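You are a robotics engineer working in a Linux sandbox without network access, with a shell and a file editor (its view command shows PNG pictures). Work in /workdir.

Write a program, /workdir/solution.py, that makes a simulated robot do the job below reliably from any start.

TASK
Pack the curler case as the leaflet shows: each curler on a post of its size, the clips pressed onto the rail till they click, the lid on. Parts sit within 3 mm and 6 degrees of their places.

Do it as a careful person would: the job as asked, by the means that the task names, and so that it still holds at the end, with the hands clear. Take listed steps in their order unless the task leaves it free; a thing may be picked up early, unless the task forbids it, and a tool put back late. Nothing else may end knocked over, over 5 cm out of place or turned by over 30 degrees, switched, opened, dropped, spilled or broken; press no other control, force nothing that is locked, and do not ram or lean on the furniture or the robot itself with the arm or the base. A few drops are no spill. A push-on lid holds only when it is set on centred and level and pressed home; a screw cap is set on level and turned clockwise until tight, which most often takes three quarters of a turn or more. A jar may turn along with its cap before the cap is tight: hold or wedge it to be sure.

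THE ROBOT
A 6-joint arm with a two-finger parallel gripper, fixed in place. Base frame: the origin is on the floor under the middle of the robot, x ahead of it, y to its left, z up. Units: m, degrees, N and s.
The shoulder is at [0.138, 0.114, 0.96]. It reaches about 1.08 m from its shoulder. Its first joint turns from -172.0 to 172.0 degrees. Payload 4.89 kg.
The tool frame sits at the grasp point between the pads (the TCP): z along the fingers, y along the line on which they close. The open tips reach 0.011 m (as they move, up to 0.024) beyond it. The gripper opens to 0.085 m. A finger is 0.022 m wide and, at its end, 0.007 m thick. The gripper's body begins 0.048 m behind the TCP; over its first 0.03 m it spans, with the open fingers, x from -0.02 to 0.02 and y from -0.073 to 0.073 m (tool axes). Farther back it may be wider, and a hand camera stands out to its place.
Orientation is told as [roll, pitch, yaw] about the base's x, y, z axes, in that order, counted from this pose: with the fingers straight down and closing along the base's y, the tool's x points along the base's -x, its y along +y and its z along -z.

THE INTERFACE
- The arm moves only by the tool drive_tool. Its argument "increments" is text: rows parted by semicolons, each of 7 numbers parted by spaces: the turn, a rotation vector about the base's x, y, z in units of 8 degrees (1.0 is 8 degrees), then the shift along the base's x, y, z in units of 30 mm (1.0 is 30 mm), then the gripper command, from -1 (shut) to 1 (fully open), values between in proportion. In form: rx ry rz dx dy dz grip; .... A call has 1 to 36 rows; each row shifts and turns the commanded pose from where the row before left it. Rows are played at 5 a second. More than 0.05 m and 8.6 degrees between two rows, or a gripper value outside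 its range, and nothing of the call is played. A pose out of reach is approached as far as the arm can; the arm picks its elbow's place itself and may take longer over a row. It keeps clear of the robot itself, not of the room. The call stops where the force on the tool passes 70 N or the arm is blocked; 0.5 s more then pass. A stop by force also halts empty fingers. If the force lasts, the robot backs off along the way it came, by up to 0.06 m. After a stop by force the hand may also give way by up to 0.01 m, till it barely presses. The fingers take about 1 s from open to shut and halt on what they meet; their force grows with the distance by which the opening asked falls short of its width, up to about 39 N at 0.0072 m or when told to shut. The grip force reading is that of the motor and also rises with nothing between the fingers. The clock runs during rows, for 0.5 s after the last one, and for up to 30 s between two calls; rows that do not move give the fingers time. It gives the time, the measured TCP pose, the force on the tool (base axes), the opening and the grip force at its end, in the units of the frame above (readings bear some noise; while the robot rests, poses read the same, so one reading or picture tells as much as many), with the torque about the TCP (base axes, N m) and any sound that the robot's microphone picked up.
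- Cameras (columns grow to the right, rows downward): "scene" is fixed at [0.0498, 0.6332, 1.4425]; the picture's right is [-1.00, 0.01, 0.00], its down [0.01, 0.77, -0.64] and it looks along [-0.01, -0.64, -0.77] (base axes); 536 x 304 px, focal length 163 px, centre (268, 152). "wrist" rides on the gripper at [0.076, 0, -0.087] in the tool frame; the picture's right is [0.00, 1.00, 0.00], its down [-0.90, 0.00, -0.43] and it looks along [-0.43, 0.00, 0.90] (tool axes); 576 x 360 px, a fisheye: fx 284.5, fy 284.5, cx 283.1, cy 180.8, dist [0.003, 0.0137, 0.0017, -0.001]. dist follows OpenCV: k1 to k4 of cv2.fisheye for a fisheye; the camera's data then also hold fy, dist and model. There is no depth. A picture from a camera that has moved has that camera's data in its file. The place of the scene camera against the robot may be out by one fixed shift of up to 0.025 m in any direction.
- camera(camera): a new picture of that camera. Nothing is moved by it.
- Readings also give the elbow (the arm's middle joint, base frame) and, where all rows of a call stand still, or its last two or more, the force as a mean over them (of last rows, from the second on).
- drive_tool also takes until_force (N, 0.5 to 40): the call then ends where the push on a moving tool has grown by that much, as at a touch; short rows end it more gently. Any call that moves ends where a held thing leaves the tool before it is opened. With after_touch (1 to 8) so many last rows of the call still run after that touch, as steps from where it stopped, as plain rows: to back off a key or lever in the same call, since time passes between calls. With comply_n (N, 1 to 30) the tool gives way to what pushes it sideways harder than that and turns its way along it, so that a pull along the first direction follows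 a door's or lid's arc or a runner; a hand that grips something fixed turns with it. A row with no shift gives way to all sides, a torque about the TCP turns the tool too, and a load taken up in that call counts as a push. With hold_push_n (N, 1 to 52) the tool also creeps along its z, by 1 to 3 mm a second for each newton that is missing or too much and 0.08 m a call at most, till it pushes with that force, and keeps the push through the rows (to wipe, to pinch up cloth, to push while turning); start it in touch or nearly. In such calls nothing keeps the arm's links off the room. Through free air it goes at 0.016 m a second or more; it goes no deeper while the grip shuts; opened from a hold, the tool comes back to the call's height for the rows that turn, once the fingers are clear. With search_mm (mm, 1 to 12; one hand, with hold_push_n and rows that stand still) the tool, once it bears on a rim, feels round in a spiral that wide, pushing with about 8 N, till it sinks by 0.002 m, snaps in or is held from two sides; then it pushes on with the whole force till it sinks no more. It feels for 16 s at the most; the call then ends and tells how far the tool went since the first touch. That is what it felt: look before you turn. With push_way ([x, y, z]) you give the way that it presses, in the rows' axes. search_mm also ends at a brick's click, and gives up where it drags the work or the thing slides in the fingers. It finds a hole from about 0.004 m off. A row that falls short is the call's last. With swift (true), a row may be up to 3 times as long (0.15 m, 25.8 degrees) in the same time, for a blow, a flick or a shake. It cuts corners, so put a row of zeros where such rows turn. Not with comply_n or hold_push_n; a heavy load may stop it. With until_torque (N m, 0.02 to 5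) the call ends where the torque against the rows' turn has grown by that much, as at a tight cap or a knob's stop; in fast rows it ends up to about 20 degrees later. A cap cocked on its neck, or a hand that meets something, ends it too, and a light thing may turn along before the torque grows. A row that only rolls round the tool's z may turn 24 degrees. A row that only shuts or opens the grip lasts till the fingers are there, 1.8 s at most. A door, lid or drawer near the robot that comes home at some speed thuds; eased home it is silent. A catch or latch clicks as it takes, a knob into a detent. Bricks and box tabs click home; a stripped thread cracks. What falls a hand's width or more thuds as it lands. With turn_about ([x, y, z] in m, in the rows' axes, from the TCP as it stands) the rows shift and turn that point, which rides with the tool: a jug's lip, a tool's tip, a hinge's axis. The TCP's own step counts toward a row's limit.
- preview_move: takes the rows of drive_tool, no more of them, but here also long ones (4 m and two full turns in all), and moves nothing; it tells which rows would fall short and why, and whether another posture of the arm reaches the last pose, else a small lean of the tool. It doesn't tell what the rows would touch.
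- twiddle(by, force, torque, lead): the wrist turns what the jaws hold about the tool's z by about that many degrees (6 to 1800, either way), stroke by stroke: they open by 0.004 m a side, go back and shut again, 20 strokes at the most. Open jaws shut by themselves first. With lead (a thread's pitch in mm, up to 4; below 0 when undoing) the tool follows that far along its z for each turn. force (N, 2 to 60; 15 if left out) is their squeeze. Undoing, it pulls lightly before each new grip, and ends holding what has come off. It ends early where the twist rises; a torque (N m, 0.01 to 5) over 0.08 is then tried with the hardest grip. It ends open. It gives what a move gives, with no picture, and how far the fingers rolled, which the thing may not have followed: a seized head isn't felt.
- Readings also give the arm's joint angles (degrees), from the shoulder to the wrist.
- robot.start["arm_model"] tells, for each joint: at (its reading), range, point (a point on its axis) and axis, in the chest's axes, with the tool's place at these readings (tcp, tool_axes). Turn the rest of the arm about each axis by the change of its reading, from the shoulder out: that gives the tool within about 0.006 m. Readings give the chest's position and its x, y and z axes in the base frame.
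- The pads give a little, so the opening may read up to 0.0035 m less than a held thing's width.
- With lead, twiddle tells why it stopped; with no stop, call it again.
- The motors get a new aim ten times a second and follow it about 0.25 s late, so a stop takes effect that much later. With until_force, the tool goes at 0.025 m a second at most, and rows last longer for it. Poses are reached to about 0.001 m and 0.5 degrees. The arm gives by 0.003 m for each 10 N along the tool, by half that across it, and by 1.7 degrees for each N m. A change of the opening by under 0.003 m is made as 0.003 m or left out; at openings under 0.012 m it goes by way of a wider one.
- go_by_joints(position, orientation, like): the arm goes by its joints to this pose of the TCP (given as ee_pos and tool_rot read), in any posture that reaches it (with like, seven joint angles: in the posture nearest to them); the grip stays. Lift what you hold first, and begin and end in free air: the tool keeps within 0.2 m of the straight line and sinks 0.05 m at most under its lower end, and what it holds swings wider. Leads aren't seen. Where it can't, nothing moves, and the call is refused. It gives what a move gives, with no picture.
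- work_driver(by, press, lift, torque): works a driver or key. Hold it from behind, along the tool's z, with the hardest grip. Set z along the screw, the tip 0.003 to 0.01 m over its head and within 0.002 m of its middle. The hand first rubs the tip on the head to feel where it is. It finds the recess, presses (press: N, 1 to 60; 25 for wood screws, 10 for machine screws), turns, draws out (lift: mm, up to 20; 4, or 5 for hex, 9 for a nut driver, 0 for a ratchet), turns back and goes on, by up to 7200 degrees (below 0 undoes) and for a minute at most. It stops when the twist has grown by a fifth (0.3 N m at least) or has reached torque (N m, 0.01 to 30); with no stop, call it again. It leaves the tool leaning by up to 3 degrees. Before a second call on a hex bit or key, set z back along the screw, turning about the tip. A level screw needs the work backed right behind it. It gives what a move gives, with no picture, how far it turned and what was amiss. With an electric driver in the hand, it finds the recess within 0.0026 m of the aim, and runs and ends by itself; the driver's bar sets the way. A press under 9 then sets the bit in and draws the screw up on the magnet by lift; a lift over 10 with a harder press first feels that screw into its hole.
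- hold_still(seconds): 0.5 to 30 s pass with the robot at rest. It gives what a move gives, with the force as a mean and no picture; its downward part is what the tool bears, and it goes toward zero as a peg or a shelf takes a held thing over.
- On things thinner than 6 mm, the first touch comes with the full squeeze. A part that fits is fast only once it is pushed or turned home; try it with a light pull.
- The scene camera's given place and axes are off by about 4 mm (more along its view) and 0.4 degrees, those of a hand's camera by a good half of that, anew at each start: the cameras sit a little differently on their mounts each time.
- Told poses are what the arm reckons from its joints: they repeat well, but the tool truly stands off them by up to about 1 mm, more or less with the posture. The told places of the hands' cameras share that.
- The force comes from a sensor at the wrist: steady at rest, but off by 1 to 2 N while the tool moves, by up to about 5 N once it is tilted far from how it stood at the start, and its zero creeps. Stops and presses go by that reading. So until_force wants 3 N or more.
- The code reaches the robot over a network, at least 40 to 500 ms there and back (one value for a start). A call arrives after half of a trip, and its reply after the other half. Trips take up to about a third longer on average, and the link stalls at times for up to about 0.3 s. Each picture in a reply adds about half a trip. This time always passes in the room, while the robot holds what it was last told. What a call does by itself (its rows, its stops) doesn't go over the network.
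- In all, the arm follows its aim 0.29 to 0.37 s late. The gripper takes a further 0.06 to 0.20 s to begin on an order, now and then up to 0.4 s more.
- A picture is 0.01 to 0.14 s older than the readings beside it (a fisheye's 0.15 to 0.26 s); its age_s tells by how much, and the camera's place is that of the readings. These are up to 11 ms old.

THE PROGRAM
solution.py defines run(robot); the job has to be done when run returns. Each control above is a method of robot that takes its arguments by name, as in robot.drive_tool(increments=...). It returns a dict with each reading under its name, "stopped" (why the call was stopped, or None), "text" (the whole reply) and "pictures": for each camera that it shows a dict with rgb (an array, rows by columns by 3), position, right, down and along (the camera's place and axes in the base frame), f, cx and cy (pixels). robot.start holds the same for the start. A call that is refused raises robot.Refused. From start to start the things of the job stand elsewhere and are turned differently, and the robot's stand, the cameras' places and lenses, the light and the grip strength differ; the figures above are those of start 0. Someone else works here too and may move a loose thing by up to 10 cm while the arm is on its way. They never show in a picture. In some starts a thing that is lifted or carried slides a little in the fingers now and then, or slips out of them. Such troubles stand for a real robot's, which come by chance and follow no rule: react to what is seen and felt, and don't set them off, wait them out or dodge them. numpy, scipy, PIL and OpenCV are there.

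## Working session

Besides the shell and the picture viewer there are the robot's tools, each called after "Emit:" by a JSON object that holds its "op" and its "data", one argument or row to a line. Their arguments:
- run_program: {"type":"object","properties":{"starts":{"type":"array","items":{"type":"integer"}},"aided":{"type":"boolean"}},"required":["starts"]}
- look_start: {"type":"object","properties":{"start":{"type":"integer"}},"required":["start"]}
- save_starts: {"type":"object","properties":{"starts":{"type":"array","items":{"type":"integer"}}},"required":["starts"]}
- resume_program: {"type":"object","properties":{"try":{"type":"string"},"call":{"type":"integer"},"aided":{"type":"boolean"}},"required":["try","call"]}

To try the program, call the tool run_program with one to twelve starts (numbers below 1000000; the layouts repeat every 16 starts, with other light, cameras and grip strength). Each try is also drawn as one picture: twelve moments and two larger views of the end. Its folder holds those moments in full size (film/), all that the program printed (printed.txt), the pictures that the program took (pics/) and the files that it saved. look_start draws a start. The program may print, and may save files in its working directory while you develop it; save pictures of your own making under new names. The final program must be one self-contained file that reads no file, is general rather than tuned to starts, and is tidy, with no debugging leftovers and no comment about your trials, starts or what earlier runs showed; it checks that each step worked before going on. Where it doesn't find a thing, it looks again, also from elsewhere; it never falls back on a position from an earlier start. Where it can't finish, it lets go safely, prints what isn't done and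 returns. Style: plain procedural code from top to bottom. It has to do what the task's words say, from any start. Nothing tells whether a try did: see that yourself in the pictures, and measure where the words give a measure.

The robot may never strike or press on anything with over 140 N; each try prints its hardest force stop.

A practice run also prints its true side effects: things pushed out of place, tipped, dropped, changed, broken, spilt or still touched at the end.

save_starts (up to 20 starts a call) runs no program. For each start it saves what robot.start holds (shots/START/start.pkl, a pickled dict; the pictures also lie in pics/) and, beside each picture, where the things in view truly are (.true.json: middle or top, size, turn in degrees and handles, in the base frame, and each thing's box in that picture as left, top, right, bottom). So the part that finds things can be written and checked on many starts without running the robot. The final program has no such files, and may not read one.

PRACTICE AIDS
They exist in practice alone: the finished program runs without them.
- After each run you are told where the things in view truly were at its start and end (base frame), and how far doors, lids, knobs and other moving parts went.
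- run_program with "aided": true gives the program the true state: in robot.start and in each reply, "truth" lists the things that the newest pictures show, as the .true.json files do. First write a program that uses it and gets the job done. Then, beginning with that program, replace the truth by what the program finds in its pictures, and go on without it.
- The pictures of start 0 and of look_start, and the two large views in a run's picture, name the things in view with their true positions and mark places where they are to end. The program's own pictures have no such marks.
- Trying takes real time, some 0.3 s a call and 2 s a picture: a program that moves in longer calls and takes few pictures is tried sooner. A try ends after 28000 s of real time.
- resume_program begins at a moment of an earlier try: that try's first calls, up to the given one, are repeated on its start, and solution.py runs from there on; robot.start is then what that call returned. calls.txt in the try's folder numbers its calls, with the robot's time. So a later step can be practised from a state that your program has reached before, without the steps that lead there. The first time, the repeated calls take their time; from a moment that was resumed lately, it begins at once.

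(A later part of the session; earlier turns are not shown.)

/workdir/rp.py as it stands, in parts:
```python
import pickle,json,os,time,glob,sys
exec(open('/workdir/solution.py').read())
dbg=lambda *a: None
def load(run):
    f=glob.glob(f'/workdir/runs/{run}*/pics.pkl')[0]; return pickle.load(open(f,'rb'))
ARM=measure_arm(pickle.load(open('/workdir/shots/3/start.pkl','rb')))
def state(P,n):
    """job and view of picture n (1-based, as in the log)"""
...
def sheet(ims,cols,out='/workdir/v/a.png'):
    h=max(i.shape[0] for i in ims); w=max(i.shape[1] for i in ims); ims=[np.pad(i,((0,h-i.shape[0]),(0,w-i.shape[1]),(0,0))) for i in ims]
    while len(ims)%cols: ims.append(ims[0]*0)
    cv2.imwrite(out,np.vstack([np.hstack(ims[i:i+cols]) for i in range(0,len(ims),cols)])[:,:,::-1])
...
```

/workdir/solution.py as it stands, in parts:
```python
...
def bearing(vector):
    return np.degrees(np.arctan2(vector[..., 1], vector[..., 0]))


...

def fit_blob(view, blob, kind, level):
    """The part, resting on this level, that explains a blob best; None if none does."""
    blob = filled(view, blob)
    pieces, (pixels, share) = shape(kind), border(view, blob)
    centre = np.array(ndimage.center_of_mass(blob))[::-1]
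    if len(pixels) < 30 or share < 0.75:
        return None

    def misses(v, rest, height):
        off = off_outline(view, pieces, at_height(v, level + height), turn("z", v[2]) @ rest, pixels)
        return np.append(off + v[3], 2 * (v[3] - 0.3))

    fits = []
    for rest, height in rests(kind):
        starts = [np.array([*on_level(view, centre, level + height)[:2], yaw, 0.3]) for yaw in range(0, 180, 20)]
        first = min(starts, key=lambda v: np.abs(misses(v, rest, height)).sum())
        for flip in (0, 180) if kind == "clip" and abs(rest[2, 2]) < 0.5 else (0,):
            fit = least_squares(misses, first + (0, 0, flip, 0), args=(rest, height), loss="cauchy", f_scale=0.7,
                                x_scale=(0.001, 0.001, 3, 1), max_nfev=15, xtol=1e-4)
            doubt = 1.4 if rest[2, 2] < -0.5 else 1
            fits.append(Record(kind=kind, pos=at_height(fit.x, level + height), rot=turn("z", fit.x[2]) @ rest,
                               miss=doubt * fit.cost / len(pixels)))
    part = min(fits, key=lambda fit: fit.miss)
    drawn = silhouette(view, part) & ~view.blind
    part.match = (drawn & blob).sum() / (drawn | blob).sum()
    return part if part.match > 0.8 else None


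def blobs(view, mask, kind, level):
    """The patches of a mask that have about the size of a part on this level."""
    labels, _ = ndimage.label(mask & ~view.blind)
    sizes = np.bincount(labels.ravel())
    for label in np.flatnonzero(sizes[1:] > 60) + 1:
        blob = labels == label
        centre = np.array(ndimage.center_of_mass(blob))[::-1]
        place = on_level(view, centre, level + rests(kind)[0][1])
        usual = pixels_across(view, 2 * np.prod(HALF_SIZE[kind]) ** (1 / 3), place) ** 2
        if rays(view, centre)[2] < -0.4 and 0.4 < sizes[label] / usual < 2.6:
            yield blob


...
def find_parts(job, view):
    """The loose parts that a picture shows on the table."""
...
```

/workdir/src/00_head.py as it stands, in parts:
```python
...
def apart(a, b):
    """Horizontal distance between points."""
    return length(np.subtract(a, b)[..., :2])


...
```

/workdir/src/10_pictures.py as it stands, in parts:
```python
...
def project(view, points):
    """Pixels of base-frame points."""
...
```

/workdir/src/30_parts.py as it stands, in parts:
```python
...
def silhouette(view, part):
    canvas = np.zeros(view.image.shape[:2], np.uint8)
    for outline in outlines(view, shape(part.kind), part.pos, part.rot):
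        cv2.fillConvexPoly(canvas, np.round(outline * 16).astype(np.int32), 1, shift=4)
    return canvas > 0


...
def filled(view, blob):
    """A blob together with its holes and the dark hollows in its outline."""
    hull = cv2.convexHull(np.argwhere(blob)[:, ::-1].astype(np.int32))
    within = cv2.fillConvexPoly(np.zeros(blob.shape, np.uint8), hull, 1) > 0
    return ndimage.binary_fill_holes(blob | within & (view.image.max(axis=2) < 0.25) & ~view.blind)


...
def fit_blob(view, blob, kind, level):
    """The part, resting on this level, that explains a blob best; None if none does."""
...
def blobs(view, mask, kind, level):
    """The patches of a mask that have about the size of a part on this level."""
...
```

View /workdir/v/a.png

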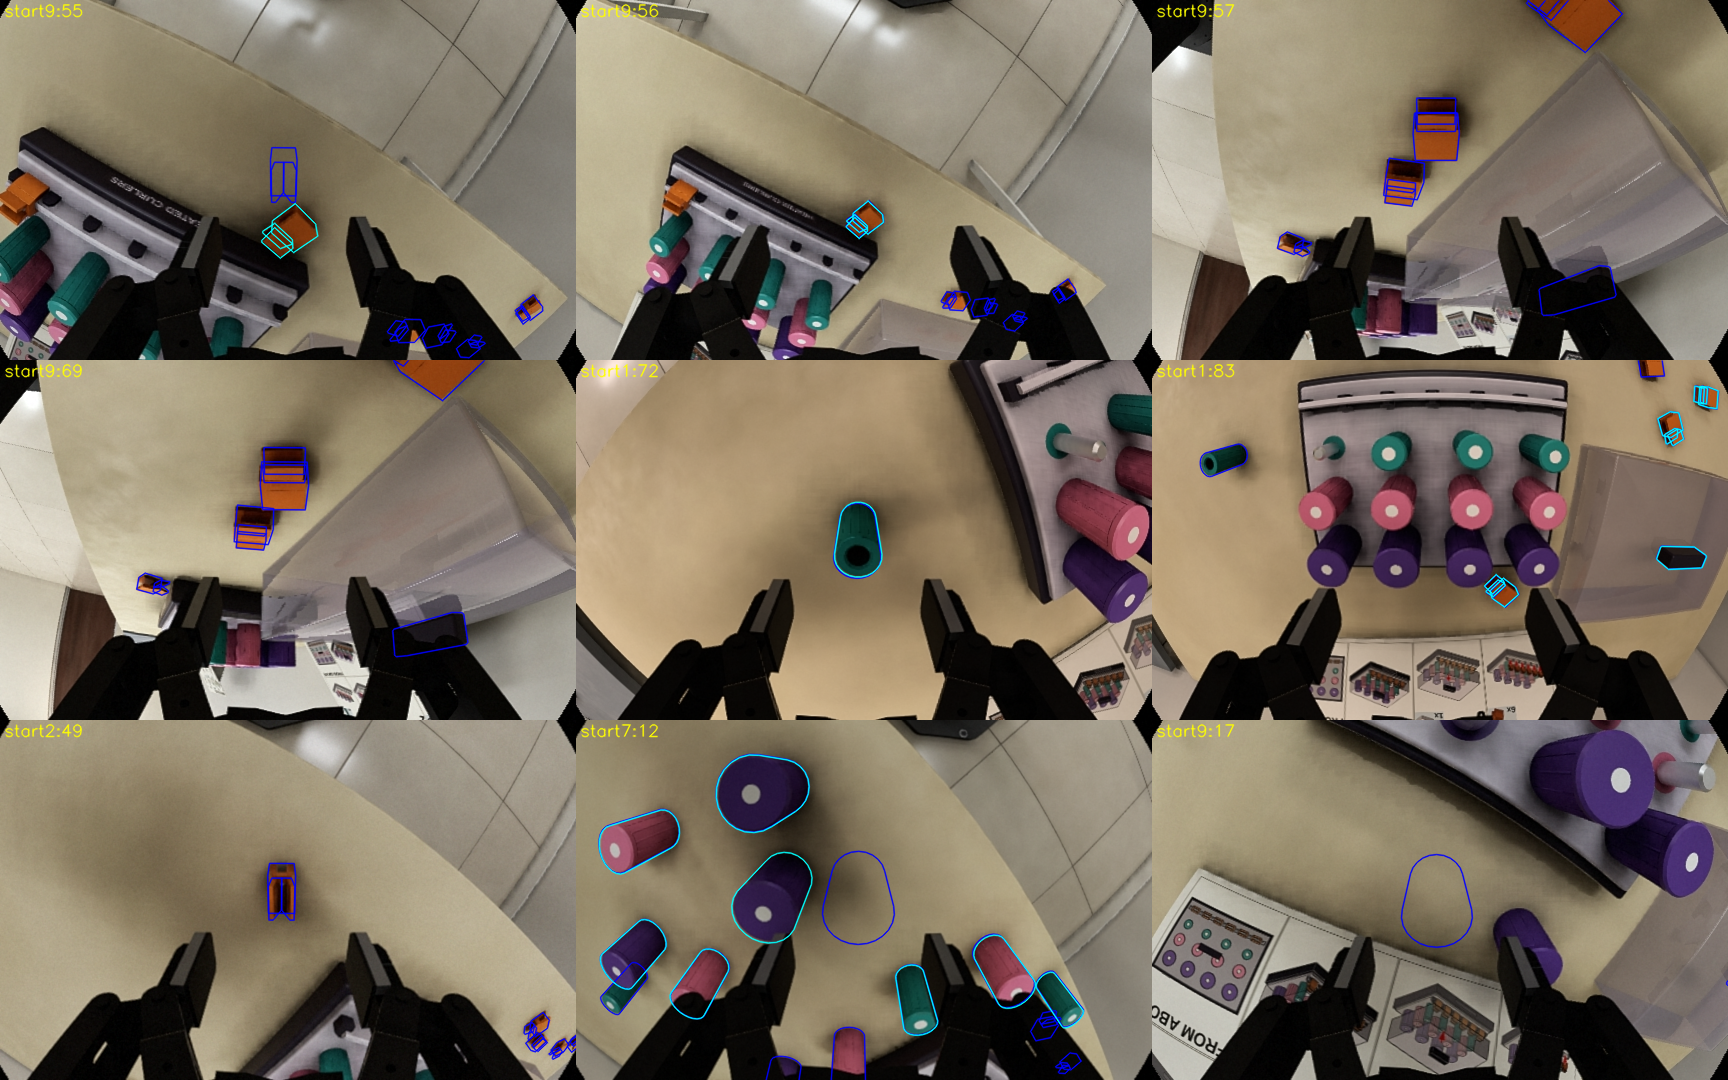

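```bash
cd /workdir && sed -i "s#runs/{run}\*/pics.pkl#runs/{run}/pics.pkl#" rp.py && grep -h "TIPS\|lid seen\|down lid\|take lid" runs/014*/log.txt | cut -c14-150 | sed 's/np.float64//g' | paste - - - - | sed 's/  */ /g;s/take lid pack//;s/skew 0 w 0.018//' | awk '{$1=$1};1' | cut -c1-260; cat > t20.py <<'EOF'
exec(open('rp.py').read().split("if __name__")[0])
ims=[]
for run,n in (('014_start2',49),('014_start1',72),('014_start1',81),('014_start1',83),('014_start8',67),('014_start1',87)):
    job,v=state(load(run),n)
    part=min(job.parts,key=lambda p:apart(p.pos,job.aim[0])); c=project(v,part.pos).astype(int)
    o=v.rgb.copy(); m=o.copy(); m[v.masks['clip']]=(255,255,0)
    for b in blobs(v,v.masks['clip'],'clip',job.table):
        f=filled(v,b); m[f&~b]=(0,255,255); d=silhouette(v,part)
        if (f&d).any(): print(run,n,'iou',(f&d).sum()/(f|d).sum(), fit_blob(v,b,'clip',job.table) is not None)
    ims.append(cv2.resize(np.vstack([x[c[1]-45:c[1]+45,c[0]-35:c[0]+35] for x in (o,m)]),None,fx=3.5,fy=3.5,interpolation=cv2.INTER_NEAREST))
sheet(ims,6)
EOF
python3 t20.py
```

```text
ake lid pack lean 0 cost 1.02 True [ 695.456 -469.093 827.928] [0. 0. 1.] own lid True [-0.27 0.186 0.001] [0.6, -0.5, -2.0] 0.0181 id seen [(array([ 0.315, -0.107, 0. ]), (0.0841677370382854), (0.9337887545980031))] IPS lid [ 0.412 -0.023 0.172] False
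ake lid pack lean 50 cost 2.55 True [724.139 781.776 829.792] [0. 0. 1.] own lid True [ 0.114 0.444 -0.378] [0.3, -1.7, -2.3] 0.018 id seen [(array([0.363, 0.856, 0. ]), (-0.27606110346965806), (0.9299380979178391))] IPS lid [ 0.124 -0.471 -0.792] False
ake lid pack lean 50 cost 2.94 True [655.772 868.228 828.305] [0. 0. 1.] own lid True [ 0.639 -0.022 4.92 ] [1.4, -1.5, -2.7] 0.018 own lid True [ 0.239 -0.422 4.72 ] [1.9, -1.1, 0.5] 0.018 own lid True [ 0.339 -0.322 4.72 ] [1.9, -0.9, 0.3] 0.018
id seen [(array([-0.902, -0.189, 0. ]), (0.538260294600093), (0.9082397003745318))] IPS lid [ 0.215 -0.368 -1.705] False lean -20 cost 1.60 True [690.361 730.396 829.066] [0. 0. 1.] down lid True [-0.202 0.081 -0.108] [-0.3, 0.0, -1.4] 0.0181
lid seen [(array([-0.407, 0.068, 0. ]), (0.12089123897521858), (0.9241071428571429))] TIPS lid [0.736 0.071 0.034] False ake lid pack lean 0 cost 1.29 True [797.432 499.449 829.107] [0. 0. 1.] own lid True [ 0.393 0.449 -0.098] [-0.2, 0.1, -1.8] 0.0181
id seen [(array([-0.183, -0.101, 0. ]), (0.08392971661118054), (0.9315690991713446))] IPS lid [ 0.14 -0.38 -0.207] False lean -10 cost 1.34 True [565.616 758.535 828.49 ] [0. 0. 1.] down lid True [ 0.321 -0.137 0.396] [0.3, 0.5, 0.1] 0.0179
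lid seen [(array([0.047, 0.321, 0. ]), (0.26530335814857153), (0.9029304029304029))] TIPS lid [ 0.669 0.557 -0.59 ] False ake lid pack lean 50 cost 2.49 True [735.925 781.594 829.033] [0. 0. 1.] down lid True [-0.267 0.435 0.157] [1.1, 1.8, -2.9] 0.0179
lid seen [(array([-1.075, 1.024, 0. ]), (-0.16127089176529807), (0.9104161144977472))] TIPS lid [-0.08 0.292 -0.333] False ake lid pack lean 50 cost 3.96 True [758.862 805.895 829.589] [0. 0. 1.] own lid True [ 0.091 0.322 -0.064] [0.2, -0.9, -2.0] 0.018
id seen [(array([-0.416, 1.014, 0. ]), (0.10988390349808697), (0.922992299229923))] IPS lid [-0.263 0.086 -0.389] False ake lid pack lean -30 cost 1.56 True [684.566 772.98 829.347] [0. 0. 1.] own lid True [-0.018 -0.11 -0.086] [-1.6, -0.3, -2.0] 0.018
id seen [(array([-0.189, -0.075, 0. ]), (0.17759639504271263), (0.9202702702702703))] IPS lid [ 0.404 0.433 -0.447] False
014_start2 49 iou 0.868944099378882 False
014_start1 72 iou 0.8194444444444444 False
014_start1 81 iou 0.8437682855471036 False
014_start1 83 iou 0.8607442977190877 False
014_start8 67 iou 0.861878453038674 False
014_start1 87 iou 0.8518299881936245 True
```

View /workdir/v/a.png

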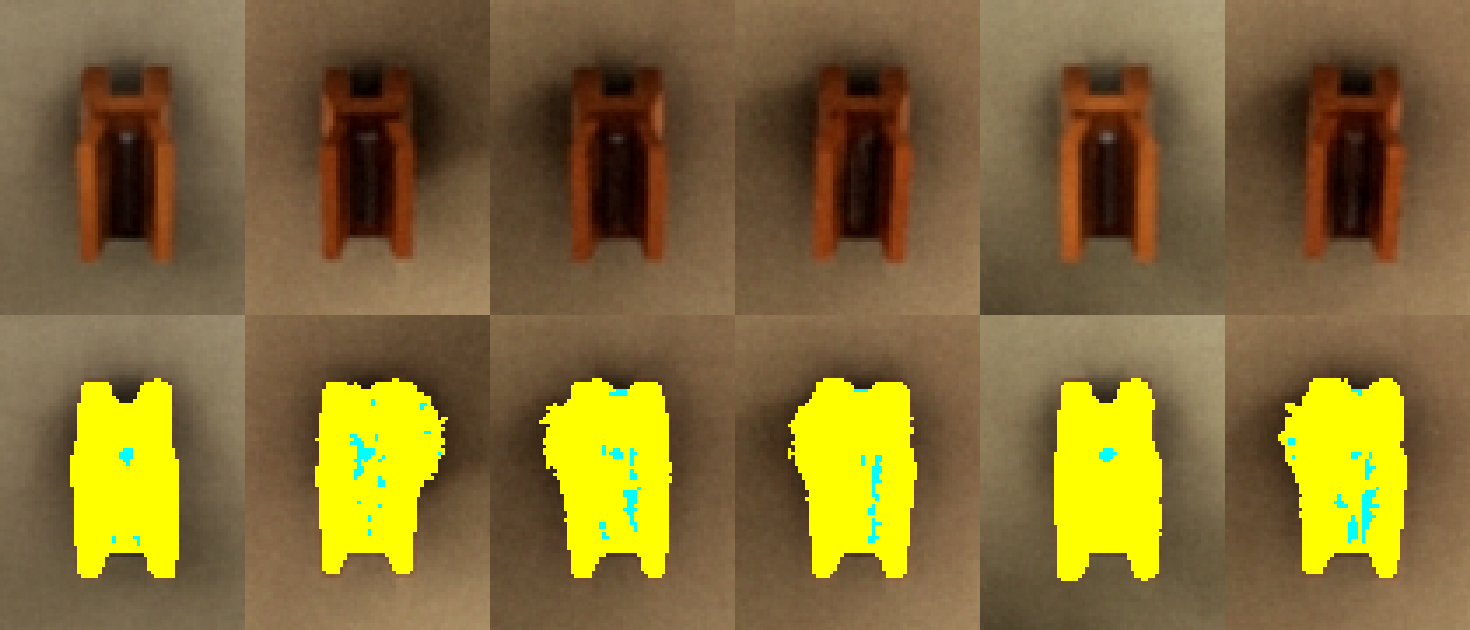

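```bash
cd /workdir && cat > t21.py <<'EOF'
exec(open('rp.py').read().split("if __name__")[0])
import re
src=open('solution.py').read()
a=src.index('def fit_blob'); b=src.index('def blobs')
exec(src[a:b].replace('    part = min(fits','    print([("%.3f"%f.miss,np.round(f.rot[2]).astype(int).tolist(),np.round(f.pos[:2]*1000).tolist()) for f in fits])\n    part = min(fits').replace('    return part if','    print(part.match)\n    return part if').replace('def fit_blob','def fb'))
for run,n in (('014_start2',49),('014_start8',67)):
    job,v=state(load(run),n)
    part=min(job.parts,key=lambda p:apart(p.pos,job.aim[0])); print(part.pos,bearing(part.rot[:,0]))
    for b in blobs(v,v.masks['clip'],'clip',job.table):
        if (b&silhouette(v,part)).any(): fb(v,b,'clip',job.table)
for d in sorted(glob.glob('runs/01[14]*')):
    run=d[5:]; P=load(run)
    ns=[int(m) for m in re.findall(r'p(\d+)\] take clip .* True',open(d+'/log.txt').read())][:10]
    I=[];O=[]
    for n in ns:
        job,v=state(P,n); f=[p for p in find_parts(job,v) if p.kind=='clip']
        part=min(f,key=lambda p:apart(p.pos,job.aim[0])); s=silhouette(v,part); sat=cv2.cvtColor(v.image,cv2.COLOR_RGB2HSV)[...,1]
        I.append(np.percentile(sat[ndimage.binary_erosion(s,iterations=2)],[10,50,80])); O.append(np.percentile(sat[ndimage.binary_dilation(s,iterations=6)&~ndimage.binary_dilation(s,iterations=3)],[50,97]))
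    if I: print(run,'in min',np.min(I,0),'in med',np.median(I,0),'out max',np.max(O,0))
EOF
python3 t21.py
```

```text
[0.389 0.239 0.758] -149.99999999999997
[('0.299', [0, 0, 1], [389.0, 239.0]), ('0.470', [0, 1, 0], [393.0, 241.0]), ('0.295', [0, 1, 0], [392.0, 240.0]), ('0.317', [-1, 0, 0], [394.0, 243.0]), ('0.299', [-1, 0, 0], [387.0, 238.0]), ('0.362', [0, 0, -1], [387.0, 238.0])]
0.6405910473707084
[0.405 0.35  0.759] 29.999999999999986
[('0.316', [0, 0, 1], [405.0, 350.0]), ('0.461', [0, 1, 0], [409.0, 354.0]), ('0.311', [0, 1, 0], [408.0, 352.0]), ('0.348', [-1, 0, 0], [410.0, 354.0]), ('0.318', [-1, 0, 0], [404.0, 349.0]), ('0.382', [0, 0, -1], [404.0, 349.0])]
0.6484137331594959
011_start0 in min [0.555 0.714 0.815] in med [0.793 0.847 0.895] out max [0.335 0.53 ]
011_start11 in min [0.437 0.81  0.879] in med [0.746 0.844 0.913] out max [0.344 0.53 ]
011_start3 in min [0.581 0.795 0.824] in med [0.807 0.85  0.891] out max [0.362 0.491]
011_start5 in min [0.522 0.797 0.839] in med [0.806 0.853 0.911] out max [0.39  0.533]
014_start1 in min [0.539 0.847 0.909] in med [0.838 0.878 0.916] out max [0.336 0.571]
014_start10 in min [0.484 0.805 0.849] in med [0.804 0.838 0.88 ] out max [0.309 0.419]
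014_start12 in min [0.549 0.798 0.83 ] in med [0.795 0.832 0.888] out max [0.357 0.447]
014_start13 in min [0.534 0.793 0.867] in med [0.798 0.843 0.9  ] out max [0.333 0.487]
014_start15 in min [0.484 0.756 0.861] in med [0.719 0.844 0.9  ] out max [0.311 0.459]
014_start2 in min [0.529 0.837 0.859] in med [0.809 0.847 0.904] out max [0.352 0.506]
014_start6 in min [0.531 0.802 0.855] in med [0.797 0.838 0.899] out max [0.335 0.493]
014_start7 in min [0.514 0.7   0.881] in med [0.631 0.842 0.913] out max [0.329 0.459]
014_start8 in min [0.554 0.797 0.863] in med [0.819 0.851 0.894] out max [0.369 0.435]
014_start9 in min [0.489 0.831 0.883] in med [0.843 0.87  0.901] out max [0.333 0.393]
```

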